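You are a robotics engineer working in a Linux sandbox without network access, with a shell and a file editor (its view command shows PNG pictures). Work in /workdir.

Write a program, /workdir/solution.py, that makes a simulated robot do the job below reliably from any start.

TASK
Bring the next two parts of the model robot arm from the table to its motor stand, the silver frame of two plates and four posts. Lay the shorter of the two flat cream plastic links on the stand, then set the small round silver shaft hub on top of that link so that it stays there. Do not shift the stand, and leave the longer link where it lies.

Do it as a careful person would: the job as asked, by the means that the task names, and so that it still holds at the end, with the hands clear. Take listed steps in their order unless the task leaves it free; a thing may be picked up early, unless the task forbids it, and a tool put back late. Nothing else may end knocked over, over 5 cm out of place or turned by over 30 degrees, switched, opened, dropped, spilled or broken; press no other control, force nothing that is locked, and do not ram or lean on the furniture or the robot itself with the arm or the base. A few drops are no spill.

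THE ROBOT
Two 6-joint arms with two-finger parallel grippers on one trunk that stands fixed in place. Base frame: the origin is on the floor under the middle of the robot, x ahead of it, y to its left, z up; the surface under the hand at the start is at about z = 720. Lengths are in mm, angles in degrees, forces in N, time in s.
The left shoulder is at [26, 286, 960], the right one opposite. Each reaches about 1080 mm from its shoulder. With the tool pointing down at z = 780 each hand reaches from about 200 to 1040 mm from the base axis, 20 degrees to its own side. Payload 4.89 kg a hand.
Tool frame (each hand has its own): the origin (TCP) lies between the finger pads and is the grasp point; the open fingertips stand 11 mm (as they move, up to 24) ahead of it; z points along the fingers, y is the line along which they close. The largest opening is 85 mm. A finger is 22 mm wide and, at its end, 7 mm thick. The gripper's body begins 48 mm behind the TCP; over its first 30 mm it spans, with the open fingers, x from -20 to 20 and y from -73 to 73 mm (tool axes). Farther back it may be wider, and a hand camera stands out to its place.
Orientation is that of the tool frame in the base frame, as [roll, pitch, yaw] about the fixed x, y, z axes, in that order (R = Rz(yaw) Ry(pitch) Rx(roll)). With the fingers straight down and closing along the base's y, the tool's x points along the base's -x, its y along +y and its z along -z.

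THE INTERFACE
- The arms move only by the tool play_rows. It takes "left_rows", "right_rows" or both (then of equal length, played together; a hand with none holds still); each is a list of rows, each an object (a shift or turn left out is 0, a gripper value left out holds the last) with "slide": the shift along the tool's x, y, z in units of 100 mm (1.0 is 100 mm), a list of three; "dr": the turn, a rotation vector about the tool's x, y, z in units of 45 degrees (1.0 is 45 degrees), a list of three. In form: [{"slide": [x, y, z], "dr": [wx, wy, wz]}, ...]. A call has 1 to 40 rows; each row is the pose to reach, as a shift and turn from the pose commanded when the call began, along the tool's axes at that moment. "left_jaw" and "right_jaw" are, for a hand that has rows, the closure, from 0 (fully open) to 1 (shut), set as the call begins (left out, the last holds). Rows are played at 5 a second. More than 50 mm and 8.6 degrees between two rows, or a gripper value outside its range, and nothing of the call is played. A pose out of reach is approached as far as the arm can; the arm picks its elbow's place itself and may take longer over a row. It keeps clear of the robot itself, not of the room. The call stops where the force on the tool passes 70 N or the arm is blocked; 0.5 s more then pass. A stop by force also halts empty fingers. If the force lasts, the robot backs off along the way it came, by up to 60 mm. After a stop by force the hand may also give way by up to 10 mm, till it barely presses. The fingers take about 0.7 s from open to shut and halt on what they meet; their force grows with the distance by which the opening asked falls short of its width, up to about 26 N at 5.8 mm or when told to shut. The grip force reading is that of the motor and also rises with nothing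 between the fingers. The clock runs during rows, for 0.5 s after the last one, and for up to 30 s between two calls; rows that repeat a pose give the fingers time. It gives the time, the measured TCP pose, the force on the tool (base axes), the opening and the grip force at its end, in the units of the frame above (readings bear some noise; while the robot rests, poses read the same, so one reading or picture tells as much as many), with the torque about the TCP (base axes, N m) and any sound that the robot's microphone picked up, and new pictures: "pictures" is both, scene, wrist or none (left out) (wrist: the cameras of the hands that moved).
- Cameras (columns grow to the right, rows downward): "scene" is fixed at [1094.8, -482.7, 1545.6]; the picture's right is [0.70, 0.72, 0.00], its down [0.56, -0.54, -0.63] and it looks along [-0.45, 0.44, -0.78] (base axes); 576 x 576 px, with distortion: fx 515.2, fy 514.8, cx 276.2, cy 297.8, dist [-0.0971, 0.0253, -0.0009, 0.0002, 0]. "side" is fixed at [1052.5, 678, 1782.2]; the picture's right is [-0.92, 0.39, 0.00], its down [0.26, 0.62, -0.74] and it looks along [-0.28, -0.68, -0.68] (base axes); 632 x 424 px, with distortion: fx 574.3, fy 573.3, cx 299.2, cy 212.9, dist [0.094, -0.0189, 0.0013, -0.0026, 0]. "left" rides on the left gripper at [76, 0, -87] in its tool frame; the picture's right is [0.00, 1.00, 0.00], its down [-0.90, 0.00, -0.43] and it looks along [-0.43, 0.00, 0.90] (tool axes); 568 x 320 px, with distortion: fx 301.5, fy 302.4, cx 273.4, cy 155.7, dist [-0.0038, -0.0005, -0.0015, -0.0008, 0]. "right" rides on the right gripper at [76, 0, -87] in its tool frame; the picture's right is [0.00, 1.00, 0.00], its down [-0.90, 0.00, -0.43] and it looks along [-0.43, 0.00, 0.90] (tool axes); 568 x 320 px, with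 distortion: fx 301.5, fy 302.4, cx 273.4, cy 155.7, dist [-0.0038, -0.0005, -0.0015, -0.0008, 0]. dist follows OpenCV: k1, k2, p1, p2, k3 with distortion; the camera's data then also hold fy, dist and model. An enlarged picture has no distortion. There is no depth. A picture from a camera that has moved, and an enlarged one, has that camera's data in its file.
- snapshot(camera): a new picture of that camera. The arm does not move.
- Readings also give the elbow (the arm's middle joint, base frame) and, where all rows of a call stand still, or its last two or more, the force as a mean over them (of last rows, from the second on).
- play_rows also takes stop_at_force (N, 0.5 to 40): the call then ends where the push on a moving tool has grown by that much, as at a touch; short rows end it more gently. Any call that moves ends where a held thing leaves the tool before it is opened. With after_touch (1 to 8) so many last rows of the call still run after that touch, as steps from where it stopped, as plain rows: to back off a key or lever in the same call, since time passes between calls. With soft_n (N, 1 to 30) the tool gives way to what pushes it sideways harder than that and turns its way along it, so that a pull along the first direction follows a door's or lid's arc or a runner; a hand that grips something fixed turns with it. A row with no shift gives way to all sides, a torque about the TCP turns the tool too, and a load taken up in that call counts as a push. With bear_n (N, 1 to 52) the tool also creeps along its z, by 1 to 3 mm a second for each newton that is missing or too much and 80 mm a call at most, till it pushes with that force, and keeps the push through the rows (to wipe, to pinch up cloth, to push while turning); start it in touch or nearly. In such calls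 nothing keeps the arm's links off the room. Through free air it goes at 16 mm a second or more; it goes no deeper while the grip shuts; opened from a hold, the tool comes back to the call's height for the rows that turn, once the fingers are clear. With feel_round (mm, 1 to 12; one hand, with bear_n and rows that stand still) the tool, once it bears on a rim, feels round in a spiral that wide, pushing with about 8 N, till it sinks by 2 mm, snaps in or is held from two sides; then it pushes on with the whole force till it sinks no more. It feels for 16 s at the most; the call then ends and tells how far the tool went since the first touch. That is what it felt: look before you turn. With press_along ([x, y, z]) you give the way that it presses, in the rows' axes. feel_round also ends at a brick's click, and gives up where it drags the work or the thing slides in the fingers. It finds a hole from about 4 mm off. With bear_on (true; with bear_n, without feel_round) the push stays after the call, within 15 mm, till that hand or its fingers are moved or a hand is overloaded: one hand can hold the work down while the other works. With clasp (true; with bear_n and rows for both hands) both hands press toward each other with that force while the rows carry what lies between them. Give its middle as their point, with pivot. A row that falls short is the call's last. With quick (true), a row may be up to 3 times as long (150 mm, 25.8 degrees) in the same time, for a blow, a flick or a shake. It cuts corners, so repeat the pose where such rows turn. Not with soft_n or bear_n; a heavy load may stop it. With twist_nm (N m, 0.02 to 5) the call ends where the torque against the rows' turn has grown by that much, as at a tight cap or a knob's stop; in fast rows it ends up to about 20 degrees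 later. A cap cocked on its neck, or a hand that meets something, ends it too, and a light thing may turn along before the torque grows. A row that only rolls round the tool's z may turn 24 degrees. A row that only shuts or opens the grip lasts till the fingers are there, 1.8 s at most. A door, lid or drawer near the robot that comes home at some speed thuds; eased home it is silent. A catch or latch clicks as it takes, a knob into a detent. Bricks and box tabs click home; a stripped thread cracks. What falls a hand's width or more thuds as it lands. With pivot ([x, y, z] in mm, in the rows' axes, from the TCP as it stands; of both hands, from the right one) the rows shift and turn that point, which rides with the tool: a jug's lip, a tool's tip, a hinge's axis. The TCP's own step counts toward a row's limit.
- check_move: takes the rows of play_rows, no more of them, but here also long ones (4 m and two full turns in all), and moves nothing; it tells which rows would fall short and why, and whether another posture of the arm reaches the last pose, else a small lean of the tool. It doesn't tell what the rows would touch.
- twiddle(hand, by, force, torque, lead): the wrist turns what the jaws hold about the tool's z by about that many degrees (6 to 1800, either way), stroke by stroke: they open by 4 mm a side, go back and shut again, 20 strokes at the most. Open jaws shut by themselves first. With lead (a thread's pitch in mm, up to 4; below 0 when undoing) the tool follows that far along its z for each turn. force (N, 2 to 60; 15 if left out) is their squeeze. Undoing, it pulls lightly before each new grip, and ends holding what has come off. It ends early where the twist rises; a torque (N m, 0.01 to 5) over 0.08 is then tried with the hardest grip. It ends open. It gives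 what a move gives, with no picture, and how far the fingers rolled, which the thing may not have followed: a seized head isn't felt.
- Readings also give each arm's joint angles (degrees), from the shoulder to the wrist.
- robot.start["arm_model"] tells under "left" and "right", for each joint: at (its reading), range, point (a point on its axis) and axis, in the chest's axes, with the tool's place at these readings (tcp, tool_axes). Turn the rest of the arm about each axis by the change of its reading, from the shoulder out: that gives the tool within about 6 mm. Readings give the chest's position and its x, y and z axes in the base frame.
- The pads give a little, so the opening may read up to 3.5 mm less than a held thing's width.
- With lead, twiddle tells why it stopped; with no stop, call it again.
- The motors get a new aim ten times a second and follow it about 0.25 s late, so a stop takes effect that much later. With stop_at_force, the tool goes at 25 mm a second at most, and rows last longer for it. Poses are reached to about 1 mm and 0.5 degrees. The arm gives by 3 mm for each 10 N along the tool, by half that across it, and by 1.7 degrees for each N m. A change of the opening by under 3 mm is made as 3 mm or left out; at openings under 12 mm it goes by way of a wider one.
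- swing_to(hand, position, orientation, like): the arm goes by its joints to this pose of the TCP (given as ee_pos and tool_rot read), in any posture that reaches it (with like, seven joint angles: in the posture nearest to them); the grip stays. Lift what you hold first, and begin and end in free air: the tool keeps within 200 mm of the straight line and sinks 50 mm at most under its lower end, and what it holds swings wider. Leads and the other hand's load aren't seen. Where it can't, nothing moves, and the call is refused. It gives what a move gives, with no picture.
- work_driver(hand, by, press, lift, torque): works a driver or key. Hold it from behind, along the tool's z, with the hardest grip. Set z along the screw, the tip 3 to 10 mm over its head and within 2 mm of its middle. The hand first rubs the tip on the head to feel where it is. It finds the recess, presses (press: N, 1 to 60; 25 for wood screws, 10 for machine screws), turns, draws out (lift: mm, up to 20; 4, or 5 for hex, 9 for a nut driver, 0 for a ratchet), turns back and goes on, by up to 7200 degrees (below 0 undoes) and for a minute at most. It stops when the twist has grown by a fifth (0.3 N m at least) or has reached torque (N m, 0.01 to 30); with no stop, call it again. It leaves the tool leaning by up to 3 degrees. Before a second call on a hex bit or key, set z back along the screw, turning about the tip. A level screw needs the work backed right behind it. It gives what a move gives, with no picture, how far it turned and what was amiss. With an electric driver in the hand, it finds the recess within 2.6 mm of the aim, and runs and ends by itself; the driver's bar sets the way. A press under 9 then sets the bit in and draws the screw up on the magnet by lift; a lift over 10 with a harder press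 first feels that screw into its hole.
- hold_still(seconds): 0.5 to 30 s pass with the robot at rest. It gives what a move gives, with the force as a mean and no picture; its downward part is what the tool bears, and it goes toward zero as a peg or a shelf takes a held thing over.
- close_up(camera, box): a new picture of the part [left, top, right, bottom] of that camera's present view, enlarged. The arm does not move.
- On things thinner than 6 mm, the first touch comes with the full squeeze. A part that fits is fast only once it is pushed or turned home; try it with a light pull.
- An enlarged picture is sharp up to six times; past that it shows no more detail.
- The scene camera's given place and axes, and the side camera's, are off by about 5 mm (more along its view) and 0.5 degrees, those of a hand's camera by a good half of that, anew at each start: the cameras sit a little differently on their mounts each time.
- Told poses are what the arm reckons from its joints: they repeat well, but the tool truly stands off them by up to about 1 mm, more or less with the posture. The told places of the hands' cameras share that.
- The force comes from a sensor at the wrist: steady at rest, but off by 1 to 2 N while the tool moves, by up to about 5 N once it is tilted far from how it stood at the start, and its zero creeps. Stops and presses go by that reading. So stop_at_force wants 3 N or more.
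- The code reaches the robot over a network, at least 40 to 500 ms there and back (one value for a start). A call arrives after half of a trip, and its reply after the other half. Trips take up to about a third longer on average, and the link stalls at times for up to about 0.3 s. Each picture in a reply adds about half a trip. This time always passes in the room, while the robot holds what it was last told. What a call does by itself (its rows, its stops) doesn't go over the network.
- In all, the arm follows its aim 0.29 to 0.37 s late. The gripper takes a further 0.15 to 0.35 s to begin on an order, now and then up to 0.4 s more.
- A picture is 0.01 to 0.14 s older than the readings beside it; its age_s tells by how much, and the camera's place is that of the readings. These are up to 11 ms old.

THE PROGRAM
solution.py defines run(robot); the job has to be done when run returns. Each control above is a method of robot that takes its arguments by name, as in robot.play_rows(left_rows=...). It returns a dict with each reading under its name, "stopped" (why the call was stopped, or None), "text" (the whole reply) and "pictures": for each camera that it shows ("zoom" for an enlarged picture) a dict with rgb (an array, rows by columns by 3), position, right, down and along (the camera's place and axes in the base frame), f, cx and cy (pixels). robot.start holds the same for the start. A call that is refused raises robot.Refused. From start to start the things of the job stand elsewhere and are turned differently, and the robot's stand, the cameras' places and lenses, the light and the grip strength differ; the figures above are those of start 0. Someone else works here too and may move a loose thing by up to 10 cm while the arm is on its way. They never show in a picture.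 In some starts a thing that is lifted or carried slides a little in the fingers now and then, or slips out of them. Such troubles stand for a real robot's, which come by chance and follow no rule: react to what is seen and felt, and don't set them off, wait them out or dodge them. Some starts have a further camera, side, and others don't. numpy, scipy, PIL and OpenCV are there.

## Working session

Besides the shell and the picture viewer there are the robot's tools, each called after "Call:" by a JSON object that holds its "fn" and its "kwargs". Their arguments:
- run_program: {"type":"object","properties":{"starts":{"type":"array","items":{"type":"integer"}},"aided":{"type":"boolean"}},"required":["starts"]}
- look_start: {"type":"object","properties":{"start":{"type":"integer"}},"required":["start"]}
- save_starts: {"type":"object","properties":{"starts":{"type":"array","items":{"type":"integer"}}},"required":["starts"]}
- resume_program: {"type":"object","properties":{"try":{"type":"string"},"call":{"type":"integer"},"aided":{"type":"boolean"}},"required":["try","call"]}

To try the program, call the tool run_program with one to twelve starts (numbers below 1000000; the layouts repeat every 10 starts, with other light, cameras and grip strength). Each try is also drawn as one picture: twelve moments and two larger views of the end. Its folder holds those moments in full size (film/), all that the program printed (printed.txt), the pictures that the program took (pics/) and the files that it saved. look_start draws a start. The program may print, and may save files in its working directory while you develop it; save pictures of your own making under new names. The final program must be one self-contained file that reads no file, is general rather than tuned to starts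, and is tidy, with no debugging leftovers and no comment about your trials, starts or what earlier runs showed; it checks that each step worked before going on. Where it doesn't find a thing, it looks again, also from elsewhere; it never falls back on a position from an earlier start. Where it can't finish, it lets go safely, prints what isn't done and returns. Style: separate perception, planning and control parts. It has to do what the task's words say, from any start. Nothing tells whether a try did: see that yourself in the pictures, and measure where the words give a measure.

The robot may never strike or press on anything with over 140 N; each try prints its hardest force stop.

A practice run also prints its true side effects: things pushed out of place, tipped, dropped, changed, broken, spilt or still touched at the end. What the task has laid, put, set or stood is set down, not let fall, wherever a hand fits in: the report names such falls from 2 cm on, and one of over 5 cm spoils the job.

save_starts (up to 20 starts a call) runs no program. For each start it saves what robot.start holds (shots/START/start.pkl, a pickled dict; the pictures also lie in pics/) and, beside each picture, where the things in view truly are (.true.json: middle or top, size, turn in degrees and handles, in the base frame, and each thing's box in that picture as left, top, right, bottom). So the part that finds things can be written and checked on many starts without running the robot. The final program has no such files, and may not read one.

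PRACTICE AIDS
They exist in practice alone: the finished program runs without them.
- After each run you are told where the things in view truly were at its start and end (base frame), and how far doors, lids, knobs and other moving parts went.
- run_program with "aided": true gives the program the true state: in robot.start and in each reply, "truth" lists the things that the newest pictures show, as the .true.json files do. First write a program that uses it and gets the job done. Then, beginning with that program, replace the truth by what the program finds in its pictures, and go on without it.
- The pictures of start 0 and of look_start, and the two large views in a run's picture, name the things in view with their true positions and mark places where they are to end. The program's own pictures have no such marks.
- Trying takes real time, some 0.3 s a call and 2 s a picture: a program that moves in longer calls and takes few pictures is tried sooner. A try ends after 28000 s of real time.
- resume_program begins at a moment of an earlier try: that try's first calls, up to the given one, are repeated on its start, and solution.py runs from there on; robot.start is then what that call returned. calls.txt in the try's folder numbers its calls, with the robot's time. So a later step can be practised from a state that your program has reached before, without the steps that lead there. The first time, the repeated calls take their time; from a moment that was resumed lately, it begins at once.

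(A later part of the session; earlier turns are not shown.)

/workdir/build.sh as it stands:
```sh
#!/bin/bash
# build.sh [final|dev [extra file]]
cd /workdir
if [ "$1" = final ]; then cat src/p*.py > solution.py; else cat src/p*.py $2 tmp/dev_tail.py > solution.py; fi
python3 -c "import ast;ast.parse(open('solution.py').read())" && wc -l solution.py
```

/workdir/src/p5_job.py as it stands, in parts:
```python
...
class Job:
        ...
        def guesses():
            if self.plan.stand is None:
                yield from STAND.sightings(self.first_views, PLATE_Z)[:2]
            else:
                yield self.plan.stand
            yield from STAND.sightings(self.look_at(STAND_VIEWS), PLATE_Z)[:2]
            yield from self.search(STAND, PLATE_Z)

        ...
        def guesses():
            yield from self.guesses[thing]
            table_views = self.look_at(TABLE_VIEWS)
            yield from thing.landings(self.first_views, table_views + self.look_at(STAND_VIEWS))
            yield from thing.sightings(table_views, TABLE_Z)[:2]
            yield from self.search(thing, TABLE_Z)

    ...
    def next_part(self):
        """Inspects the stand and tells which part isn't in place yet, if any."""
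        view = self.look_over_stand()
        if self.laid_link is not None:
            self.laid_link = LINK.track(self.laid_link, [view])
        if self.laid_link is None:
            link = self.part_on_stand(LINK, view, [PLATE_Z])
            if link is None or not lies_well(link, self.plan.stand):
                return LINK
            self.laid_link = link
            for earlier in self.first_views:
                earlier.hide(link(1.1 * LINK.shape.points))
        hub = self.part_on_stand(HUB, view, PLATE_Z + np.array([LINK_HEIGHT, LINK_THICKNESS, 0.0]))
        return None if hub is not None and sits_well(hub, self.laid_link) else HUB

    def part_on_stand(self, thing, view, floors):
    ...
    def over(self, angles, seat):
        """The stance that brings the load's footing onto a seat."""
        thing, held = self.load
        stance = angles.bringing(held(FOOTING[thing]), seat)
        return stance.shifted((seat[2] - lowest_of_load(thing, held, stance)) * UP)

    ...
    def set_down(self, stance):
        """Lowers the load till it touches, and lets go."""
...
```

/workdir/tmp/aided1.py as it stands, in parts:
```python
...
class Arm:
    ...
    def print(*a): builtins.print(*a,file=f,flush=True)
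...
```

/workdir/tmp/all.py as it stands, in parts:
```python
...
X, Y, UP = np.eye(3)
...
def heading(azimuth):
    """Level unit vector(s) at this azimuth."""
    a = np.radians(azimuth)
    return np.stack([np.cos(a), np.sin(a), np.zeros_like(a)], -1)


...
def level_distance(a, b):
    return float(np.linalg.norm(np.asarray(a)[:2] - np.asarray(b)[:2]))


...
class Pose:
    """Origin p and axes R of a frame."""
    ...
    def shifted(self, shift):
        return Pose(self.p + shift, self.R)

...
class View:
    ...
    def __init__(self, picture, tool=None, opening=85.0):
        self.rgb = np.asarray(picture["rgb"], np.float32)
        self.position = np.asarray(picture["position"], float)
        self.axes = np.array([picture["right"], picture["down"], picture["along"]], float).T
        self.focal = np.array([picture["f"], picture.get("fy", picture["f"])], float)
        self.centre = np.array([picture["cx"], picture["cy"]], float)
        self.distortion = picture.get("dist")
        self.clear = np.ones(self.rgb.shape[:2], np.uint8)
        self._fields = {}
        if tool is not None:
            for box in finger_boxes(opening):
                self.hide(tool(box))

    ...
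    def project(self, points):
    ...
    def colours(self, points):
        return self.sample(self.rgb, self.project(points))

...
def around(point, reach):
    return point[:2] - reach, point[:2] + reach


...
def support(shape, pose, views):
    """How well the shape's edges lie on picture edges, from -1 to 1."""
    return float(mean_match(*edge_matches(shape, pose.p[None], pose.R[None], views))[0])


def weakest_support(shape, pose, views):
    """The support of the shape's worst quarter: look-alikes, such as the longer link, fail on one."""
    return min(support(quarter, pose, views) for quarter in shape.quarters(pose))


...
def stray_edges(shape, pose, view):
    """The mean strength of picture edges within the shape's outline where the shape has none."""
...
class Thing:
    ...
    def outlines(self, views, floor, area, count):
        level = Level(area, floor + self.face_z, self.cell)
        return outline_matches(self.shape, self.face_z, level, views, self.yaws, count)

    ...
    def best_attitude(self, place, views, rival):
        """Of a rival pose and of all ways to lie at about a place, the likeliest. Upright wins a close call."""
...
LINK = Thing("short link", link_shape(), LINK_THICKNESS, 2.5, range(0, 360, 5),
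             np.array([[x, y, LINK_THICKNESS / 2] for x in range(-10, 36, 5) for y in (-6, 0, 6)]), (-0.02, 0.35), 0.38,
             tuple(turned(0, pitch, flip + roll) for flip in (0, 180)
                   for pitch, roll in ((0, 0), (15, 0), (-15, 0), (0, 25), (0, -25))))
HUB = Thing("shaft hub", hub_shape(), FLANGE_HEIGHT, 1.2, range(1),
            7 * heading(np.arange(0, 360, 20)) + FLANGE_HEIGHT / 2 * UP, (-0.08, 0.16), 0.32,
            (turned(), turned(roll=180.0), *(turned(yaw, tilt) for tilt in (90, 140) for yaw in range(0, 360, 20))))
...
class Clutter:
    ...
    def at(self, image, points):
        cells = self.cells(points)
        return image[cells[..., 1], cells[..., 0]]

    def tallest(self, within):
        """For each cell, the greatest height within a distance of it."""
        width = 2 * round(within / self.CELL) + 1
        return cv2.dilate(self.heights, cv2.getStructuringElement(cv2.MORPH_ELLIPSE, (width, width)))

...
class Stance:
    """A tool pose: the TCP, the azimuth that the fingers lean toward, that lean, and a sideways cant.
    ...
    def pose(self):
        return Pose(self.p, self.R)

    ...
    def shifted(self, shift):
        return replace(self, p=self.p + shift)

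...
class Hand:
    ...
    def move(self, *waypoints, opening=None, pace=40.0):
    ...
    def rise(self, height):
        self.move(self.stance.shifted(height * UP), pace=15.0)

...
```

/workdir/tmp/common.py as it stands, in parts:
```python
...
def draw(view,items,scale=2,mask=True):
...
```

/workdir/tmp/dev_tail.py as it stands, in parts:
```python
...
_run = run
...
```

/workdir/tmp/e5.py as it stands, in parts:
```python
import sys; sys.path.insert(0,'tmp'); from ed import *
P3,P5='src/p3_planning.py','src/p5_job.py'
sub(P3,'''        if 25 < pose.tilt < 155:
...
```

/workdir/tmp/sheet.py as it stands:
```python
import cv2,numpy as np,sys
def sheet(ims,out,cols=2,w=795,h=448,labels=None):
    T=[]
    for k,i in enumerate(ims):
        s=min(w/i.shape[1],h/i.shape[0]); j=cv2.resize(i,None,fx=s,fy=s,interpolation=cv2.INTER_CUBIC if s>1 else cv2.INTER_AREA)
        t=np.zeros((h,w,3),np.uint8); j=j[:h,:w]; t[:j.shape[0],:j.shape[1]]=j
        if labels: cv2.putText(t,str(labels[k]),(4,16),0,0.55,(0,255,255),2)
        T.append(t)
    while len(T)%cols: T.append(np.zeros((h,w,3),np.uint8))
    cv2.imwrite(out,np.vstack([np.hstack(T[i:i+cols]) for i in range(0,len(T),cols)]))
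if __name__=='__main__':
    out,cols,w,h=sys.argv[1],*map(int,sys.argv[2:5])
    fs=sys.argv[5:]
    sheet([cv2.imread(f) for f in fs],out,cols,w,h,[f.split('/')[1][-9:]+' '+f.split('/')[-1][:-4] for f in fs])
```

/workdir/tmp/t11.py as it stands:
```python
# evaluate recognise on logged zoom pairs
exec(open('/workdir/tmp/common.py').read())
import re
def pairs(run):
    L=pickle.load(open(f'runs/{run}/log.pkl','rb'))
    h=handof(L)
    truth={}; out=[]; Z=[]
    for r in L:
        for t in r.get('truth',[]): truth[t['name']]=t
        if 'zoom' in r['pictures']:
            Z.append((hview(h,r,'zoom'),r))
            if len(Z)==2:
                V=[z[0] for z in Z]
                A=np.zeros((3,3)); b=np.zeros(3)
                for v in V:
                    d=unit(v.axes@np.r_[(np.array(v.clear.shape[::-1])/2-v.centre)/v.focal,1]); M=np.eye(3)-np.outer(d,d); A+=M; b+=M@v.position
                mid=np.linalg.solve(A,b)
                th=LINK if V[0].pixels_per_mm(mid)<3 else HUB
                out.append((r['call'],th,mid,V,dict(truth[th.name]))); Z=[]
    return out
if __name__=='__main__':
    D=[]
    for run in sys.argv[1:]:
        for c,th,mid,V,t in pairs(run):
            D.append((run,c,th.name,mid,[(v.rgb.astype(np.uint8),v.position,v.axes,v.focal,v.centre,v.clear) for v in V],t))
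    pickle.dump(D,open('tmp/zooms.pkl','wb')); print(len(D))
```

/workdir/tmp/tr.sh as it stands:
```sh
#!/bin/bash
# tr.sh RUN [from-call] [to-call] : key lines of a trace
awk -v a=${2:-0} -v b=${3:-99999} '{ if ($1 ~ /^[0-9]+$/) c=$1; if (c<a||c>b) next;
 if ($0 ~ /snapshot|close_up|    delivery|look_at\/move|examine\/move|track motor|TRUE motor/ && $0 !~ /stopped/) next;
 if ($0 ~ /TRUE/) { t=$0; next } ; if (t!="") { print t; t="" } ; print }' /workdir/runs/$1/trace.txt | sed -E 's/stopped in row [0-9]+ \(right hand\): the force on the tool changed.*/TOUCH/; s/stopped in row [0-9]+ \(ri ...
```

View /workdir/tmp/a.png

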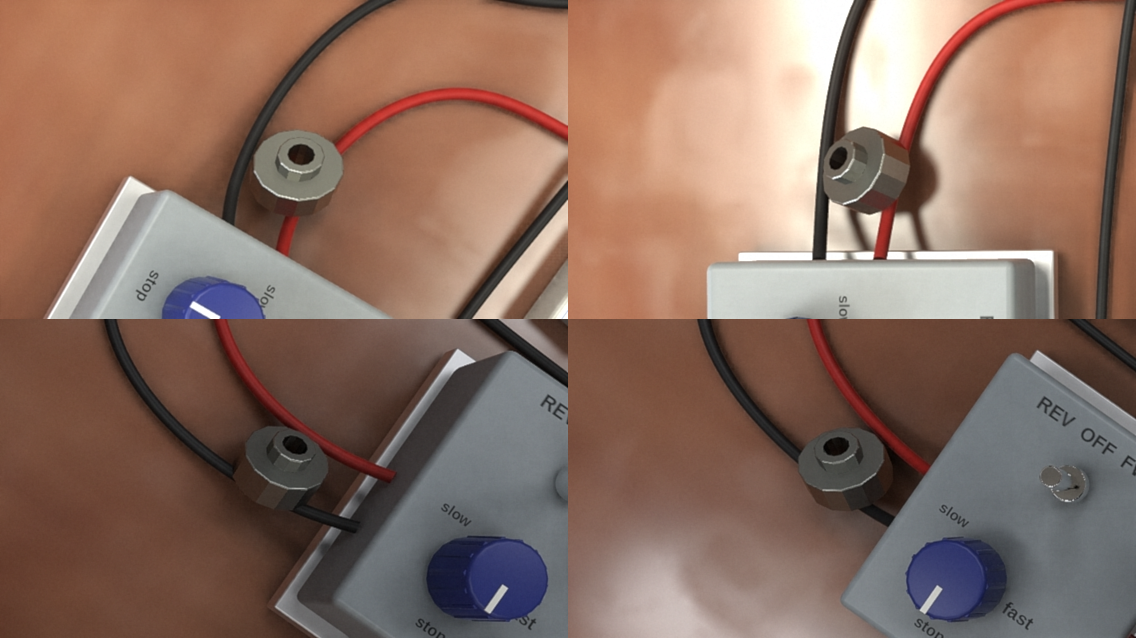

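```bash
cd /workdir && python3 - <<'EOF'
exec(open('/workdir/tmp/common.py').read())
L=pickle.load(open('runs/016_start37/log.pkl','rb'))
last=None
for r in L:
    t=[t for t in r.get('truth',[]) if t['name']=='motor test rig']
    if t and (t[0]['centre'],t[0]['yaw'])!=last: last=(t[0]['centre'],t[0]['yaw']); print(r['call'],r['tag'],last,r.get('right_ft_force'))
for r in L[48:59]: print(r['call'],r['tag'],r.get('right_ft_force'))
P=[r for r in L if r['pictures'] and 53<r['call']<64]
print([(r['call'],r['tag']) for r in P])
cv2.imwrite('tmp/a.png',np.hstack([cv2.resize(list(r['pictures'].values())[0]['rgb'][:,:,::-1],(568,320)) for r in P[:2]]))
EOF
```

```text
1 test ([772.0, -180.0, 751.0], -90.0) None
53 pick/rise/move ([772.0, -182.0, 760.0], -91.0) [0.6, -1.5, -2.7]
54 bring/pick/look ([772.0, -181.0, 759.0], -91.0) [0.6, -1.5, -2.7]
55 bring/put_aside/move ([753.0, -160.0, 751.0], -81.0) [-1.9, 0.2, 0.3]
57 put_aside/set_down/feel ([754.0, -160.0, 751.0], -81.0) [-1.3, -0.1, 0.9]
58 put_aside/set_down/release ([753.0, -164.0, 751.0], -79.0) [-0.7, 0.3, 0.6]
70 pick/rise/move ([753.0, -166.0, 751.0], -79.0) [-0.6, 0.6, -1.8]
49 bring/pick/feel [-0.4, -0.1, 0.6]
50 bring/pick/feel [-0.6, 0.7, 0.5]
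51 bring/pick/move [-0.9, 0.1, 0.0]
52 bring/pick/grip [-2.5, -0.8, 0.7]
53 pick/rise/move [0.6, -1.5, -2.7]
54 bring/pick/look [0.6, -1.5, -2.7]
55 bring/put_aside/move [-1.9, 0.2, 0.3]
56 put_aside/set_down/move [-1.8, -0.4, 1.0]
57 put_aside/set_down/feel [-1.3, -0.1, 0.9]
58 put_aside/set_down/release [-0.7, 0.3, 0.6]
59 set_down/rise/move [-1.2, -0.3, -0.1]
[(54, 'bring/pick/look'), (61, 'find/examine/look_closely'), (63, 'find/examine/look_closely')]
```

View /workdir/tmp/a.png

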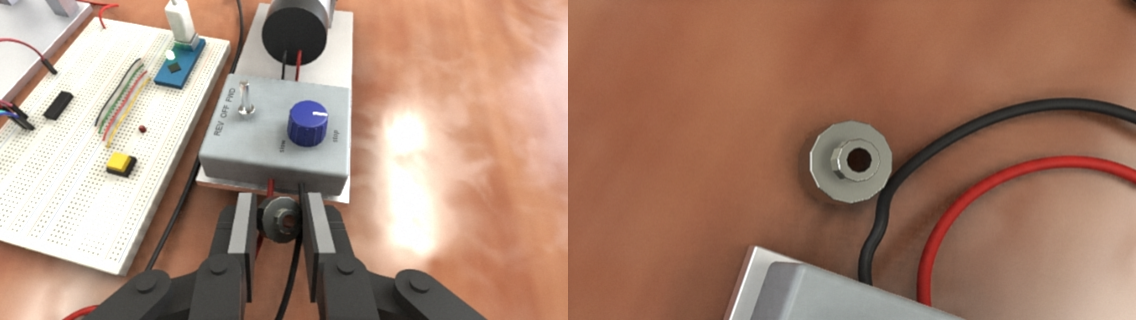

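```bash
cd /workdir && python3 - <<'EOF'
import pickle,glob,numpy as np
np.set_printoptions(precision=1,suppress=True)
for f in sorted(glob.glob('runs/01[2367]_*/log.pkl')):
    L=pickle.load(open(f,'rb')); o=[]
    for k,r in enumerate(L):
        if r['tag'].endswith('pick/rise/move'):
            fe=[q for q in L[:k] if q['tag'].endswith('pick/feel')][-2]
            o.append('%.1f'%(r['right_ft_force'][2]-fe['right_ft_force'][2]))
    print(f[5:16],*o)
EOF
```

```text
012_start40 -0.7 -0.9
012_start41 -1.0 -1.4
012_start42 -0.4 -1.0 -1.4 -1.0 -0.2 -0.3
012_start43 -1.1 -0.8
012_start44 -0.8 -1.1
012_start45 -1.1 -0.9
012_start46 -1.0 -0.4 -1.0
012_start47 -1.1 -0.5
012_start48 -0.8 -0.5
012_start49 -0.4 -0.6 -0.9 -1.4
013_start33 -0.5 -0.6 -0.3 -1.0 -0.1 -0.3 -0.6 -1.2 -0.3
013_start35 -0.7 -0.5 -0.8 -0.9 -0.8
013_start37 -1.0 -0.9 -0.8 -1.3
013_start38 -0.8 -1.1 -1.5 -0.9 -0.8 -1.0 -1.9 -0.3 -0.8 -0.4 -1.0 -1.5
016_start37 -3.3 -0.7
017_start35 -1.3 -0.9 -1.1
```

```bash
cd /workdir && cat > tmp/e6.py <<'EOF'
import sys; sys.path.insert(0,'tmp'); from ed import *
sub('src/p5_job.py','''        hub = self.part_on_stand(HUB, view,''','''        if HUB not in self.first_places:
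            return HUB
        hub = self.part_on_stand(HUB, view,''')
EOF
python3 tmp/e6.py; cat > tmp/mover.py <<'EOF'


def test(robot):
    """Practice only: really moves each part once, unknown to the job, just before the hand goes for it."""
    rnd = np.random.default_rng(int(abs(np.sum(robot.start['pictures']['scene']['position'])) * 1000))
    pick, left = Job.pick, {LINK, HUB}
    def patched(job, thing, pose, grasp):
        if thing in left:
            left.discard(thing)
            pick(job, thing, pose, grasp)
            tall = job.plan.clutter.tallest(thing.shape.size + 12)
            size = rnd.choice([6, 12, 20, 35, 60, 100])
            for _ in range(200):
                shift = size * heading(rnd.uniform(0, 360))
                if job.plan.clutter.at(tall, pose.p + shift) < 0 and (pose.p + shift)[0] > job.plan.stand.p[0] - 480: break
            st = job.hand.stance
            st = job.over(Stance(st.azimuth + rnd.uniform(-20, 20), st.lean), pose.p + shift)
            job.hand.move(st.shifted(30 * UP)); job.set_down(st); job.hand.rise(60)
            job.guesses[thing] = [pose]
            print('moved', thing.name, size)
        return pick(job, thing, pose, grasp)
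    Job.pick = patched
    try: _run(robot)
    finally: Job.pick = pick
EOF
./build.sh dev tmp/mover.py
```

```text
1484 solution.py
```

Call:
{"fn": "run_program", "kwargs": {"starts": [50,51,52,54,57], "aided": true}}

```text
start 50: the program ran to its end; ended at 252 s after 144 calls; force stops 0; side effects: none; picture: runs/018_start50/film.png
truly, at the start (base frame, mm): short link middle [653.0, -132.0, 728.0], turned -164.0 degrees; motor stand middle [997.0, -146.0, 799.0], turned -98.0 degrees; shaft hub middle [622.0, 30.0, 726.0], turned 55.0 degrees; power supply plug middle [775.0, 98.0, 757.0], turned -90.0 degrees; long link middle [600.0, -421.0, 728.0], turned -90.0 degrees; left outlet box switch middle [776.0, 162.0, 750.0], turned to 10.0 degrees (shut -10.0, open 10.0); printed wheel middle [772.0, -252.0, 760.0], turned to 0.0 degrees (shut 0.0, open 360.0); power supply cord middle [749.0, 53.0, 735.0]; speed knob middle [759.0, -118.0, 752.0], turned to 0.0 degrees (shut 0.0, open 270.0); motor test rig middle [772.0, -180.0, 751.0], turned -90.0 degrees; test probe middle [754.0, -360.0, 726.0], turned -90.0 degrees; direction switch middle [789.0, -125.0, 756.0], turned to -0.0 degrees (shut -25.0, open 25.0)
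truly, at the end (base frame, mm): short link middle [999.0, -142.0, 887.0], turned 67.0 degrees; motor stand middle [997.0, -146.0, 799.0], turned -98.0 degrees; shaft hub middle [987.0, -172.0, 902.0], turned 43.0 degrees; printed wheel middle [772.0, -252.0, 760.0], turned to 0.0 degrees (shut 0.0, open 360.0); speed knob middle [759.0, -118.0, 752.0], turned to 0.0 degrees (shut 0.0, open 270.0); long link middle [600.0, -421.0, 728.0], turned -90.0 degrees; motor test rig middle [772.0, -180.0, 751.0], turned -90.0 degrees; direction switch middle [789.0, -125.0, 756.0], turned to -0.0 degrees (shut -25.0, open 25.0); test probe middle [754.0, -360.0, 726.0], turned -90.0 degrees; USB plug middle [848.0, -198.0, 752.0], turned -96.0 degrees; wire connector middle [980.0, -230.0, 881.0], turned -102.0 degrees; black meter lead middle [840.0, -160.0, 732.0]
truly, parts that move: left outlet box switch turns from -10 (shut) to 10 (open) degrees: 10 at the start, 10 to 10 on the way, 10 at the end; printed wheel turns from 0 (shut) to 360 (open) degrees: 0 at the start, 0 to 0 on the way, 0 at the end; speed knob turns from 0 (shut) to 270 (open) degrees: 0 at the start, 0 to 0 on the way, 0 at the end; direction switch turns from -25 (shut) to 25 (open) degrees: -0 at the start, -0 to -0 on the way, -0 at the end; meter dial turns from 0 (shut) to 270 (open) degrees: 0 at the start, 0 to 0 on the way, 0 at the end; space bar slides from 0 (shut) to 2 (open) mm: -0 at the start, -0 to -0 on the way, -0 at the end; test button slides from 0 (shut) to 2 (open) mm: -0 at the start, -0 to -0 on the way, -0 at the end; voltage trimmer turns from 0 (shut) to 240 (open) degrees: 120 at the start, 120 to 120 on the way, 120 at the end
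moved short link 20
moved shaft hub 35
Trying again: the shaft hub is no longer where it was.
Done: the short link lies on the stand and the shaft hub stands on it.

start 51: the program ran to its end; ended at 226 s after 120 calls; force stops 0; side effects: none; picture: runs/018_start51/film.png
truly, at the start (base frame, mm): short link middle [552.0, 68.0, 728.0], turned -61.0 degrees; motor stand middle [997.0, -46.0, 799.0], turned -98.0 degrees; shaft hub middle [515.0, -59.0, 726.0], turned 30.0 degrees; long link middle [600.0, -321.0, 728.0], turned -90.0 degrees; left outlet box switch middle [776.0, 262.0, 750.0], turned to 10.0 degrees (shut -10.0, open 10.0); power supply plug middle [775.0, 198.0, 757.0], turned -90.0 degrees; printed wheel middle [772.0, -152.0, 760.0], turned to 0.0 degrees (shut 0.0, open 360.0); test probe middle [754.0, -260.0, 726.0], turned -90.0 degrees; power supply cord middle [749.0, 153.0, 735.0]; motor test rig middle [772.0, -80.0, 751.0], turned -90.0 degrees; speed knob middle [759.0, -18.0, 752.0], turned to 0.0 degrees (shut 0.0, open 270.0); USB cable middle [862.0, -229.0, 735.0]; direction switch middle [789.0, -25.0, 756.0], turned to -0.0 degrees (shut -25.0, open 25.0); USB plug middle [848.0, -98.0, 752.0], turned -96.0 degrees; motor return lead middle [798.0, 84.0, 726.0]
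truly, at the end (base frame, mm): short link middle [995.0, -49.0, 887.0], turned -115.0 degrees; motor stand middle [997.0, -46.0, 799.0], turned -98.0 degrees; shaft hub middle [1009.0, -19.0, 902.0], turned 13.0 degrees; long link middle [600.0, -321.0, 728.0], turned -90.0 degrees; printed wheel middle [772.0, -152.0, 760.0], turned to 0.0 degrees (shut 0.0, open 360.0); test probe middle [754.0, -260.0, 726.0], turned -90.0 degrees; motor test rig middle [772.0, -80.0, 751.0], turned -90.0 degrees; speed knob middle [759.0, -18.0, 752.0], turned to 0.0 degrees (shut 0.0, open 270.0); USB cable middle [862.0, -229.0, 735.0]
truly, parts that move: left outlet box switch turns from -10 (shut) to 10 (open) degrees: 10 at the start, 10 to 10 on the way, 10 at the end; printed wheel turns from 0 (shut) to 360 (open) degrees: 0 at the start, 0 to 0 on the way, 0 at the end; speed knob turns from 0 (shut) to 270 (open) degrees: 0 at the start, 0 to 0 on the way, 0 at the end; direction switch turns from -25 (shut) to 25 (open) degrees: -0 at the start, -0 to -0 on the way, -0 at the end; space bar slides from 0 (shut) to 2 (open) mm: -0 at the start, -0 to -0 on the way, -0 at the end; meter dial turns from 0 (shut) to 270 (open) degrees: 0 at the start, 0 to 0 on the way, 0 at the end; test button slides from 0 (shut) to 2 (open) mm: -0 at the start, -0 to -0 on the way, -0 at the end; voltage trimmer turns from 0 (shut) to 240 (open) degrees: 120 at the start, 120 to 120 on the way, 120 at the end
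moved short link 6
Trying again: the short link is no longer where it was.
moved shaft hub 20
Trying again: the shaft hub is no longer where it was.
Done: the short link lies on the stand and the shaft hub stands on it.

start 52: the program ran to its end; ended at 235 s after 149 calls; force stops 0; side effects: none; picture: runs/018_start52/film.png
truly, at the start (base frame, mm): short link middle [533.0, -6.0, 728.0], turned 67.0 degrees; motor stand middle [997.0, -96.0, 799.0], turned -98.0 degrees; shaft hub middle [646.0, 2.0, 726.0], turned -69.0 degrees; long link middle [600.0, -371.0, 728.0], turned -90.0 degrees; left outlet box switch middle [776.0, 212.0, 750.0], turned to 10.0 degrees (shut -10.0, open 10.0); power supply plug middle [775.0, 148.0, 757.0], turned -90.0 degrees; printed wheel middle [772.0, -202.0, 760.0], turned to 0.0 degrees (shut 0.0, open 360.0); test probe middle [754.0, -310.0, 726.0], turned -90.0 degrees; power supply cord middle [749.0, 103.0, 735.0]; motor test rig middle [772.0, -130.0, 751.0], turned -90.0 degrees; speed knob middle [759.0, -68.0, 752.0], turned to 0.0 degrees (shut 0.0, open 270.0); USB cable middle [862.0, -279.0, 735.0]; direction switch middle [789.0, -75.0, 756.0], turned to -0.0 degrees (shut -25.0, open 25.0); USB plug middle [848.0, -147.0, 752.0], turned -96.0 degrees; motor return lead middle [798.0, 34.0, 726.0]; red meter lead middle [840.0, -465.0, 726.0]
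truly, at the end (base frame, mm): short link middle [999.0, -92.0, 887.0], turned 65.0 degrees; motor stand middle [997.0, -96.0, 799.0], turned -98.0 degrees; shaft hub middle [985.0, -121.0, 902.0], turned -57.0 degrees; printed wheel middle [772.0, -202.0, 760.0], turned to 0.0 degrees (shut 0.0, open 360.0); long link middle [600.0, -371.0, 728.0], turned -90.0 degrees; test probe middle [754.0, -310.0, 726.0], turned -90.0 degrees; motor test rig middle [772.0, -130.0, 751.0], turned -90.0 degrees; speed knob middle [759.0, -68.0, 752.0], turned to 0.0 degrees (shut 0.0, open 270.0); direction switch middle [789.0, -75.0, 756.0], turned to -0.0 degrees (shut -25.0, open 25.0); USB plug middle [848.0, -147.0, 752.0], turned -96.0 degrees; wire connector middle [980.0, -180.0, 881.0], turned -102.0 degrees; USB cable middle [862.0, -279.0, 735.0]
truly, parts that move: left outlet box switch turns from -10 (shut) to 10 (open) degrees: 10 at the start, 10 to 10 on the way, 10 at the end; printed wheel turns from 0 (shut) to 360 (open) degrees: 0 at the start, 0 to 0 on the way, 0 at the end; speed knob turns from 0 (shut) to 270 (open) degrees: 0 at the start, 0 to 0 on the way, 0 at the end; direction switch turns from -25 (shut) to 25 (open) degrees: -0 at the start, -0 to -0 on the way, -0 at the end; meter dial turns from 0 (shut) to 270 (open) degrees: 0 at the start, 0 to 0 on the way, 0 at the end; space bar slides from 0 (shut) to 2 (open) mm: -0 at the start, -0 to -0 on the way, -0 at the end; test button slides from 0 (shut) to 2 (open) mm: -0 at the start, -0 to -0 on the way, -0 at the end; voltage trimmer turns from 0 (shut) to 240 (open) degrees: 120 at the start, 120 to 120 on the way, 120 at the end
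moved short link 12
Trying again: the short link is no longer where it was.
Trying again: the part slipped out of the fingers.
moved shaft hub 20
Done: the short link lies on the stand and the shaft hub stands on it.

start 54: the program ran to its end; ended at 207 s after 112 calls; force stops 0; side effects: none; picture: runs/018_start54/film.png
truly, at the start (base frame, mm): short link middle [573.0, -262.0, 728.0], turned 141.0 degrees; motor stand middle [997.0, -146.0, 799.0], turned -98.0 degrees; shaft hub middle [619.0, -167.0, 726.0], turned 2.0 degrees; long link middle [600.0, -421.0, 728.0], turned -90.0 degrees; printed wheel middle [772.0, -252.0, 760.0], turned to 0.0 degrees (shut 0.0, open 360.0); test probe middle [754.0, -360.0, 726.0], turned -90.0 degrees; motor test rig middle [772.0, -180.0, 751.0], turned -90.0 degrees; speed knob middle [759.0, -118.0, 752.0], turned to 0.0 degrees (shut 0.0, open 270.0); USB cable middle [862.0, -329.0, 735.0]; USB plug middle [848.0, -197.0, 752.0], turned -96.0 degrees; red meter lead middle [840.0, -515.0, 726.0]
truly, at the end (base frame, mm): short link middle [999.0, -141.0, 887.0], turned 65.0 degrees; motor stand middle [997.0, -146.0, 799.0], turned -98.0 degrees; shaft hub middle [986.0, -171.0, 902.0], turned 11.0 degrees; printed wheel middle [772.0, -252.0, 760.0], turned to 0.0 degrees (shut 0.0, open 360.0); speed knob middle [759.0, -118.0, 752.0], turned to 0.0 degrees (shut 0.0, open 270.0); long link middle [600.0, -421.0, 728.0], turned -90.0 degrees; motor test rig middle [772.0, -180.0, 751.0], turned -90.0 degrees; test probe middle [754.0, -360.0, 726.0], turned -90.0 degrees; USB plug middle [848.0, -197.0, 752.0], turned -96.0 degrees; wire connector middle [980.0, -230.0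, 881.0], turned -102.0 degrees; black meter lead middle [840.0, -160.0, 732.0]
truly, parts that move: printed wheel turns from 0 (shut) to 360 (open) degrees: 0 at the start, 0 to 0 on the way, 0 at the end; speed knob turns from 0 (shut) to 270 (open) degrees: 0 at the start, 0 to 0 on the way, 0 at the end; meter dial turns from 0 (shut) to 270 (open) degrees: 0 at the start, 0 to 0 on the way, 0 at the end; space bar slides from 0 (shut) to 2 (open) mm: -0 at the start, -0 to -0 on the way, -0 at the end; direction switch turns from -25 (shut) to 25 (open) degrees: -0 at the start, -0 to -0 on the way, -0 at the end; test button slides from 0 (shut) to 2 (open) mm: -0 at the start, -0 to -0 on the way, -0 at the end; left outlet box switch turns from -10 (shut) to 10 (open) degrees: 10 at the start, 10 to 10 on the way, 10 at the end; voltage trimmer turns from 0 (shut) to 240 (open) degrees: 120 at the start, 120 to 120 on the way, 120 at the end
moved short link 20
Trying again: the short link is no longer where it was.
moved shaft hub 6
Done: the short link lies on the stand and the shaft hub stands on it.

start 57: the program ran to its end; ended at 189 s after 120 calls; force stops 0; side effects: none; picture: runs/018_start57/film.png
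truly, at the start (base frame, mm): short link middle [603.0, -87.0, 728.0], turned 63.0 degrees; motor stand middle [997.0, -146.0, 799.0], turned -98.0 degrees; shaft hub middle [652.0, 26.0, 726.0], turned -79.0 degrees; printed wheel middle [772.0, -252.0, 760.0], turned to 0.0 degrees (shut 0.0, open 360.0); long link middle [600.0, -421.0, 728.0], turned -90.0 degrees; motor test rig middle [772.0, -180.0, 751.0], turned -90.0 degrees; test probe middle [754.0, -360.0, 726.0], turned -90.0 degrees; speed knob middle [759.0, -118.0, 752.0], turned to 0.0 degrees (shut 0.0, open 270.0); direction switch middle [789.0, -125.0, 756.0], turned to -0.0 degrees (shut -25.0, open 25.0); power supply plug middle [775.0, 98.0, 757.0], turned -90.0 degrees; left outlet box switch middle [776.0, 162.0, 750.0], turned to 10.0 degrees (shut -10.0, open 10.0); USB plug middle [848.0, -198.0, 752.0], turned -96.0 degrees; power supply cord middle [749.0, 53.0, 735.0]; USB cable middle [862.0, -329.0, 735.0]; black meter lead middle [840.0, -160.0, 732.0]; wire connector middle [980.0, -230.0, 881.0], turned -102.0 degrees
truly, at the end (base frame, mm): short link middle [1000.0, -142.0, 887.0], turned 65.0 degrees; motor stand middle [997.0, -146.0, 799.0], turned -98.0 degrees; shaft hub middle [986.0, -171.0, 902.0], turned -79.0 degrees; printed wheel middle [772.0, -252.0, 760.0], turned to 0.0 degrees (shut 0.0, open 360.0); speed knob middle [759.0, -118.0, 752.0], turned to 0.0 degrees (shut 0.0, open 270.0); motor test rig middle [772.0, -180.0, 751.0], turned -90.0 degrees; long link middle [600.0, -421.0, 728.0], turned -90.0 degrees; direction switch middle [789.0, -125.0, 756.0], turned to -0.0 degrees (shut -25.0, open 25.0); test probe middle [754.0, -360.0, 726.0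], turned -90.0 degrees; USB plug middle [848.0, -198.0, 752.0], turned -96.0 degrees; wire connector middle [980.0, -230.0, 881.0], turned -102.0 degrees; black meter lead middle [840.0, -160.0, 732.0]
truly, parts that move: printed wheel turns from 0 (shut) to 360 (open) degrees: 0 at the start, 0 to 0 on the way, 0 at the end; speed knob turns from 0 (shut) to 270 (open) degrees: 0 at the start, 0 to 0 on the way, 0 at the end; direction switch turns from -25 (shut) to 25 (open) degrees: -0 at the start, -0 to -0 on the way, -0 at the end; left outlet box switch turns from -10 (shut) to 10 (open) degrees: 10 at the start, 10 to 10 on the way, 10 at the end; meter dial turns from 0 (shut) to 270 (open) degrees: 0 at the start, 0 to 0 on the way, 0 at the end; space bar slides from 0 (shut) to 2 (open) mm: -0 at the start, -0 to -0 on the way, -0 at the end; test button slides from 0 (shut) to 2 (open) mm: -0 at the start, -0 to -0 on the way, -0 at the end; voltage trimmer turns from 0 (shut) to 240 (open) degrees: 120 at the start, 120 to 120 on the way, 120 at the end
moved short link 20
Trying again: the short link is no longer where it was.
moved shaft hub 20
Trying again: the shaft hub is no longer where it was.
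Done: the short link lies on the stand and the shaft hub stands on it.
```

```bash
cd /workdir && tmp/tr.sh 018_start50 40 85 | cut -c1-140 | grep -v sightings | head -50; echo; tmp/tr.sh 018_start52 112 135 | cut -c1-140 | grep -v sightings; for r in 51 54 57; do echo $r; tmp/tr.sh 018_start$r | grep -E "track|check_load|recognise" | cut -c1-90; done
```

```text
40 61.7 patched/move [ 660.7 -150.9 777. ] 187 35 -0 w 38.4 corner 751.9 
 TRUE link [653, -153, 760] -166.0 0 [751, 769]
41 62.6 patched/set_down/move [ 659.6 -151.2 756.9] 187 35 -0 w 38.4 corner 731.8 
 TRUE link [652, -154, 740] -166.0 0 [731, 749]
42 64.9 patched/set_down/feel [ 660.7 -150.2 745.5] 188 35 0 w 38.4 corner 720.4 TOUCH
 TRUE link [653, -153, 729] -166.0 0 [720, 737]
43 66.4 patched/set_down/release [ 660.7 -150.2 745.5] 188 35 0 w 54.8 corner 722.6 
 TRUE link [653, -153, 728] -166.0 0 [720, 737]
44 67.7 set_down/rise/move [ 659.9 -150.5 780.7] 188 35 0 w 54.8 corner 757.8 
45 69.4 patched/rise/move [ 659.9 -150.5 841. ] 188 35 0 w 54.8 corner 818.1 
46 70.6 patched/pick/move [ 660.4 -129.2 821. ] 189 35 0 w 58.8 corner 798.8 
47 73.5 patched/pick/feel [ 660. -129.5 771.3] 190 35 -0 w 58.8 corner 749.1 
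 track link [ 652.4 -151.4 720. ] y-166 t0.0 s0.83 w0.77
49 76.5 patched/pick/feel [ 660.7 -148.5 741.6] 190 35 0 w 59.2 corner 719.5 TOUCH
50 77.4 patched/pick/move [ 660.3 -149.7 744.8] 189 35 0 w 58.8 corner 722.6 
51 79.0 patched/pick/grip [ 660.4 -149.8 745. ] 189 35 0 w 38.4 corner 719.9 
 TRUE link [653, -152, 729] -166.0 0 [720, 737]
52 80.1 pick/rise/move [ 660.1 -149.6 769.7] 189 35 0 w 38.4 corner 744.6 
 TRUE link [652, -152, 753] -166.0 0 [744, 762]
 check_load True [ 651.8 -151. 744.3] y-166 t1.9
54 87.7 deliver/move [ 980.5 -176.5 924.8] 65 36 -0 w 38.0 corner 899.7 
 TRUE link [983, -170, 908] 67.0 1 [899, 917]
 check_load True [ 982.4 -169. 899.2] y67 t2.8
56 89.3 deliver/set_down/move [ 995.4 -147.2 916.2] 65 35 0 w 38.0 corner 891.1 
 TRUE link [998, -141, 899] 67.0 1 [890, 908]
57 92.0 deliver/set_down/feel [ 995.8 -147.9 904.7] 65 35 0 w 38.0 corner 879.6 TOUCH
 TRUE link [999, -142, 888] 67.0 1 [879, 896]
58 93.7 deliver/set_down/release [ 995.8 -147.9 904.7] 65 35 0 w 54.4 corner 881.8 
 TRUE link [999, -142, 887] 67.0 0 [879, 896]
59 95.0 set_down/rise/move [ 995.7 -148. 939.8] 65 35 0 w 54.4 corner 916.9 
 recognise link [ 998.2 -140.5 879. ] y67 t0.0 s0.72 w0.68
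 recognise hub None
 recognise hub [621.4 30.8 720. ] y9 t0.0 s0.65 w0.60
 grasp deliver w19 az50 lean25 cant0 sink3.6
74 135.2 patched/pick/move [620.2 29.8 823.1] 50 25 0 w 40.0 corner 797.8 
75 138.2 patched/pick/feel [620.7 29.9 772.3] 50 25 0 w 40.0 corner 747.0 
 track hub [620.9 30.3 720. ] y14 t0.0 s0.66 w0.61
77 141.1 patched/pick/feel [620.8 30. 744.8] 50 25 -0 w 40.0 corner 719.5 TOUCH
78 142.0 patched/pick/move [619.5 29. 746.8] 50 25 0 w 40.0 corner 721.5 
79 143.7 patched/pick/grip [619.5 29. 746.8] 50 25 0 w 19.6 corner 720.0 
 TRUE hub [621, 30, 726] 55.0 0 [720, 732]
80 144.8 pick/rise/move [619.6 29. 771.1] 50 25 0 w 19.6 corner 744.3 
 TRUE hub [621, 30, 750] 55.0 0 [744, 756]
 check_load True [620.1 30.7 744.3] y14 t0.1
82 146.1 patched/move [634.3 -3.4 777.5] 38 25 -0 w 19.6 corner 750.7 
 TRUE hub [636, -2, 757] 44.0 0 [750, 763]
83 147.1 patched/set_down/move [634. -2.5 756.7] 38 25 0 w 19.6 corner 729.9 
 TRUE hub [636, -1, 736] 44.0 0 [730, 742]
84 149.5 patched/set_down/feel [633.9 -3. 746.9] 38 25 0 w 19.6 corner 720.1 TOUCH
 TRUE hub [636, -2, 726] 44.0 0 [720, 732]

 recognise hub [646.3 1.4 720. ] y-8 t0.0 s0.62 w0.61
 grasp deliver w19 az50 lean30 cant0 sink3.6
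115 180.2 patched/pick/move [643.4 -0.5 821.7] 50 30 0 w 39.1 corner 796.4 
116 183.1 patched/pick/feel [644.2 -2. 772.4] 50 30 -0 w 39.1 corner 747.1 
 track hub [646.2 2.5 720. ] y-7 t0.0 s0.65 w0.58
118 186.0 patched/pick/feel [644.2 -1. 745.3] 50 30 0 w 39.1 corner 720.0 TOUCH
119 186.9 patched/pick/move [644.4 0.1 747. ] 50 30 0 w 39.1 corner 721.7 
120 188.4 patched/pick/grip [644.4 0.2 747. ] 50 30 0 w 19.2 corner 720.3 
121 189.6 pick/rise/move [644. 0.1 771.4] 50 30 0 w 19.2 corner 744.7 
 TRUE hub [645, 2, 750] -69.0 0 [744, 756]
 check_load True [645.3 2.2 744.4] y-7 t0.1
123 190.7 patched/move [624.6 -1.9 777.6] 57 31 -0 w 19.2 corner 750.9 
 TRUE hub [626, 0, 757] -63.0 0 [751, 763]
124 191.8 patched/set_down/move [626.1 -2.1 757.2] 57 30 0 w 19.2 corner 730.5 
 TRUE hub [627, 0, 736] -63.0 0 [730, 742]
125 194.3 patched/set_down/feel [625.4 -3.1 747.1] 57 30 0 w 19.2 corner 720.4 TOUCH
 TRUE hub [626, -1, 726] -62.0 0 [720, 732]
126 195.8 patched/set_down/release [625.5 -3.1 747.1] 57 30 0 w 35.5 corner 721.4 
127 197.1 set_down/rise/move [625.1 -2.4 782.3] 57 30 0 w 35.5 corner 756.6 
128 198.8 patched/rise/move [624.8 -2. 841.8] 57 30 0 w 35.5 corner 816.1 
129 200.4 patched/pick/move [644.6 -1.5 822.3] 50 30 -0 w 39.6 corner 797.0 
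130 203.3 patched/pick/feel [643.6 -1.4 772.5] 50 30 -0 w 39.6 corner 747.2 
 track hub [626.2 -1. 720. ] y-3 t0.0 s0.61 w0.57
132 206.6 patched/pick/feel [624.6 -3.2 745.2] 50 30 0 w 39.6 corner 720.0 TOUCH
133 207.5 patched/pick/move [624.2 -3.9 746.2] 50 30 0 w 39.6 corner 721.0 
134 209.2 patched/pick/grip [624.5 -4. 746.7] 50 30 0 w 19.7 corner 720.0 
 TRUE hub [627, -1, 726] -62.0 0 [720, 732]
135 210.3 pick/rise/move [624.7 -3.8 771.8] 50 30 0 w 19.7 corner 745.1 
51
 recognise link [552.3 69.7 720. ] y-61 t0.0 s0.80 w0.79
 track link [551.3 68. 720. ] y-62 t0.0 s0.78 w0.32
 check_load True [551.3 68.2 744.2] y-62 t0.7
 track link [549.6 64.1 720. ] y-73 t0.0 s0.59 w0.03
 recognise link [547.3 64.2 720. ] y-77 t0.0 s0.82 w0.80
 track link [547.2 64.6 720. ] y-77 t0.0 s0.82 w0.63
 check_load True [546.7 64.5 744.3] y-77 t0.7
 check_load True [982. -79.2 896.6] y-115 t0.6
 recognise link [996. -47.2 879. ] y-115 t0.0 s0.68 w0.63
 recognise hub [516.3 -57.6 720. ] y5 t0.0 s0.64 w0.58
 track hub [514. -59. 720.] y-0 t0.0 s0.72 w0.62
 check_load True [513.4 -59.7 745.2] y-0 t0.0
 track hub None
 recognise hub [523.8 -76.4 720. ] y4 t0.0 s0.67 w0.65
 track hub [524.4 -74.9 720. ] y2 t0.0 s0.69 w0.60
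 check_load True [523.6 -74.4 745.3] y2 t0.0
 check_load True [975.3 -70.2 913.2] y2 t0.2
 track link [995.7 -47.3 879. ] y-115 t0.0 s0.76 w0.70
 track link [996.6 -46.6 879. ] y-115 t0.0 s0.60 w0.36
 recognise hub [1010.3 -17.2 896. ] y-13 t0.0 s0.52 w0.47
54
 recognise link [ 573.6 -261.8 720. ] y142 t0.0 s0.80 w0.73
 track link [ 572.4 -262.1 720. ] y141 t0.0 s0.80 w0.73
 check_load True [ 571.7 -262.5 744.7] y141 t0.9
 track link [ 565.1 -277.7 720. ] y132 t0.0 s0.78 w0.65
 recognise link [ 565.2 -277.5 720. ] y132 t0.0 s0.79 w0.74
 track link [ 565.2 -277.9 720. ] y132 t0.0 s0.83 w0.82
 check_load True [ 564.6 -278.4 744.3] y131 t0.5
 check_load True [ 984.7 -173.8 899. ] y65 t3.1
 recognise link [1000.1 -140.5 879. ] y66 t0.0 s0.66 w0.60
 recognise hub [ 619.6 -166.8 720. ] y2 t0.0 s0.62 w0.57
 track hub [ 619.3 -166.4 720. ] y2 t0.0 s0.64 w0.60
 check_load True [ 619.8 -167.1 744.9] y2 t0.0
 track hub [ 616.5 -160.7 720. ] y9 t0.0 s0.62 w0.59
 check_load True [ 616.9 -161.3 744.8] y9 t0.0
 check_load True [ 979.4 -164.7 913.6] y9 t0.5
 track link [1000. -140.5 879. ] y65 t0.0 s0.67 w0.36
 track link [1000. -139.9 879. ] y65 t0.0 s0.60 w0.50
 recognise hub [ 986.2 -170.2 896. ] y0 t0.0 s0.50 w0.40
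57
 recognise link [602.3 -85.7 720. ] y63 t0.0 s0.76 w0.67
 track link [602.4 -86. 720. ] y64 t0.0 s0.81 w0.73
 check_load True [602.2 -85.6 744.5] y63 t2.2
 track link None
 recognise link [619.8 -67.8 720. ] y54 t0.0 s0.74 w0.67
 track link [620.2 -67.8 720. ] y54 t0.0 s0.82 w0.76
 check_load True [620.1 -67.8 744.8] y54 t2.1
 check_load True [ 984.6 -169.1 898.2] y65 t2.1
 recognise link [ 999. -140.1 879. ] y65 t0.0 s0.67 w0.60
 recognise hub [651.9 26.5 720. ] y-2 t0.0 s0.65 w0.62
 track hub [651.2 26.4 720. ] y-1 t0.0 s0.65 w0.61
 check_load True [650.6 27.1 745.4] y-1 t0.0
 track hub None
 recognise hub [633.4 21.3 720. ] y-136 t0.0 s0.59 w0.56
 track hub [632.5 20.9 720. ] y-134 t0.0 s0.63 w0.60
 check_load True [632.2 21.7 743.5] y-134 t0.1
 check_load True [ 978.9 -165.1 913.6] y-134 t0.1
 track link [ 999.2 -140.6 879. ] y65 t0.0 s0.68 w0.30
 track link [ 999.3 -140.8 879. ] y65 t0.0 s0.60 w0.54
 recognise hub [ 985.8 -169.4 896. ] y-4 t0.0 s0.45 w0.37
```

```bash
cd /workdir && for r in runs/018_start5* runs/013_start3*; do echo $r; grep -h "sightings shaft hub z720" $r/trace.txt | head -1 | sed 's/  */ /g' | cut -c1-260; done;  tmp/tr.sh 018_start50 59 74 | cut -c1-200
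```

```text
runs/018_start50
 sightings shaft hub z720 [ 857.7 -100.3 720. ] y5 t0.0 s0.53 w0.49; [620.7 32.3 720. ] y5 t0.0 s0.56 w0.48 (1.3s)
runs/018_start51
 sightings shaft hub z720 [514.7 -55.6 720. ] y-2 t0.0 s0.62 w0.55; [859.2 0.7 720. ] y2 t0.0 s0.48 w0.40; [ 599.3 -377.8 720. ] y-1 t0.0 s0.40 w0.31 (1.3s)
runs/018_start52
 sightings shaft hub z720 [646.6 0.3 720. ] y-7 t0.0 s0.61 w0.58; [860. -54. 720.] y-9 t0.0 s0.46 w0.44; [550.4 31.8 720. ] y-0 t0.0 s0.40 w0.31; [ 600.1 -432.2 720. ] y0 t0.0 s0.38 w0.29 (1.5s)
runs/018_start54
 sightings shaft hub z720 [ 618. -165.8 720. ] y2 t0.0 s0.61 w0.55 (1.2s)
runs/018_start57
 sightings shaft hub z720 [651.5 27.1 720. ] y-2 t0.0 s0.61 w0.57; [ 858.1 -101.8 720. ] y2 t0.0 s0.53 w0.49; [620.8 -47.8 720. ] y-4 t0.0 s0.41 w0.29 (1.4s)
runs/013_start33
 sightings shaft hub z720 [ 807.6 -101.5 720. ] y4 t0.0 s0.52 w0.50; [458.4 135.2 720. ] y1 t0.0 s0.55 w0.47; [866.3 20.4 720. ] y-5 t0.0 s0.41 w0.29; [444.8 -22.3 720. ] y7 t0.0 s0.37 w0.28 (1.4s)
runs/013_start35
 sightings shaft hub z720 [707.5 -13.5 720. ] y6 t0.0 s0.60 w0.58; [969.8 19.4 720. ] y3 t0.0 s0.41 w0.33; [ 911.4 -103.2 720. ] y-2 t0.0 s0.43 w0.32; [ 650.3 -481.7 720. ] y3 t0.0 s0.36 w0.30; [ 576.3 -178.1 720. ] y-8 t0.0 s0.38 w0.29 (1.4s)
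runs/013_start37
 sightings shaft hub z720 [653. 25.6 720. ] y1 t0.0 s0.60 w0.57; [ 860.4 -102.2 720. ] y5 t0.0 s0.44 w0.42; [ 599.9 -481.1 720. ] y2 t0.0 s0.33 w0.28 (1.4s)
runs/013_start38
 sightings shaft hub z720 [517.9 -11.4 720. ] y-3 t0.0 s0.65 w0.61; [ 860.8 -101.4 720. ] y3 t0.0 s0.46 w0.42; [ 651.4 -175.2 720. ] y-2 t0.0 s0.41 w0.29; [ 600.4 -480.2 720. ] y-0 t0.0 s0.33 w0.28 (1.4s)
59 95.0 set_down/rise/move [ 995.7 -148. 939.8] 65 35 0 w 54.4 corner 916.9 
 sightings link z879 [ 998.1 -140.6 879. ] y67 t0.0 s0.70 w0.62
 recognise link [ 998.2 -140.5 879. ] y67 t0.0 s0.72 w0.68
 recognise hub None
 recognise hub [621.4 30.8 720. ] y9 t0.0 s0.65 w0.60
 grasp deliver w19 az50 lean25 cant0 sink3.6
74 135.2 patched/pick/move [620.2 29.8 823.1] 50 25 0 w 40.0 corner 797.8 
```

```bash
cd /workdir && cat > tmp/t32.py <<'EOF'
exec(open('/workdir/tmp/t11.py').read().split("if __name__")[0])
ims=[]
for run in sys.argv[1:]:
    for c,th,mid,V,t in pairs(run):
        if th is HUB and level_distance(mid,t['centre'])>30 and mid[2]<735 and mid[0]>790 and abs(mid[1]+102)<10:
            g=Pose(mid-th.shape.middle,np.eye(3)); p=th.best_attitude(g,V,g)
            P=[p]
            for rise in (0.,-10.,10.):
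                for pl in th.outlines(V,720+rise,around(g.p,20),1): P.append(th.best_attitude(pl,V,P[-1]))
            for p in (P[0],P[-1]):
                col=[np.log(np.median(v.colours(p(th.skin)),0)+10) for v in V]
                print(run,c,p.p,'t%.0f s%.2f w%.2f'%(p.tilt,support(th.shape,p,V),weakest_support(th.shape,p,V)),np.round([stray_edges(th.shape,p,v) for v in V],2).tolist(),[(round(float(r-g),2),round(float(g-b),2)) for r,g,b in col])
            for v in V: ims.append(cv2.getRectSubPix(draw(v,[(th.shape,p,(0,0,255))],2,False),(280,280),tuple(map(float,v.project(p(th.shape.middle))*2))))
cv2.imwrite('tmp/a.png',np.hstack(ims))
EOF
python3 tmp/t32.py 018_start50 013_start33
```

```text
018_start50 69 [ 854.  -101.5  725.2] t14 s0.38 w0.32 [0.67, 0.67] [(0.0, 0.2), (-0.0, 0.52)]
018_start50 69 [ 854.  -101.5  725.2] t14 s0.38 w0.32 [0.67, 0.67] [(0.0, 0.2), (-0.0, 0.52)]
013_start33 215 [ 805.  -102.5  726. ] t15 s0.37 w0.27 [0.62, 0.67] [(0.03, 0.32), (0.14, 0.54)]
013_start33 215 [807.5 -79.7 686.7] t105 s0.43 w0.24 [0.56, 0.49] [(0.03, 0.05), (0.13, 0.9)]
```

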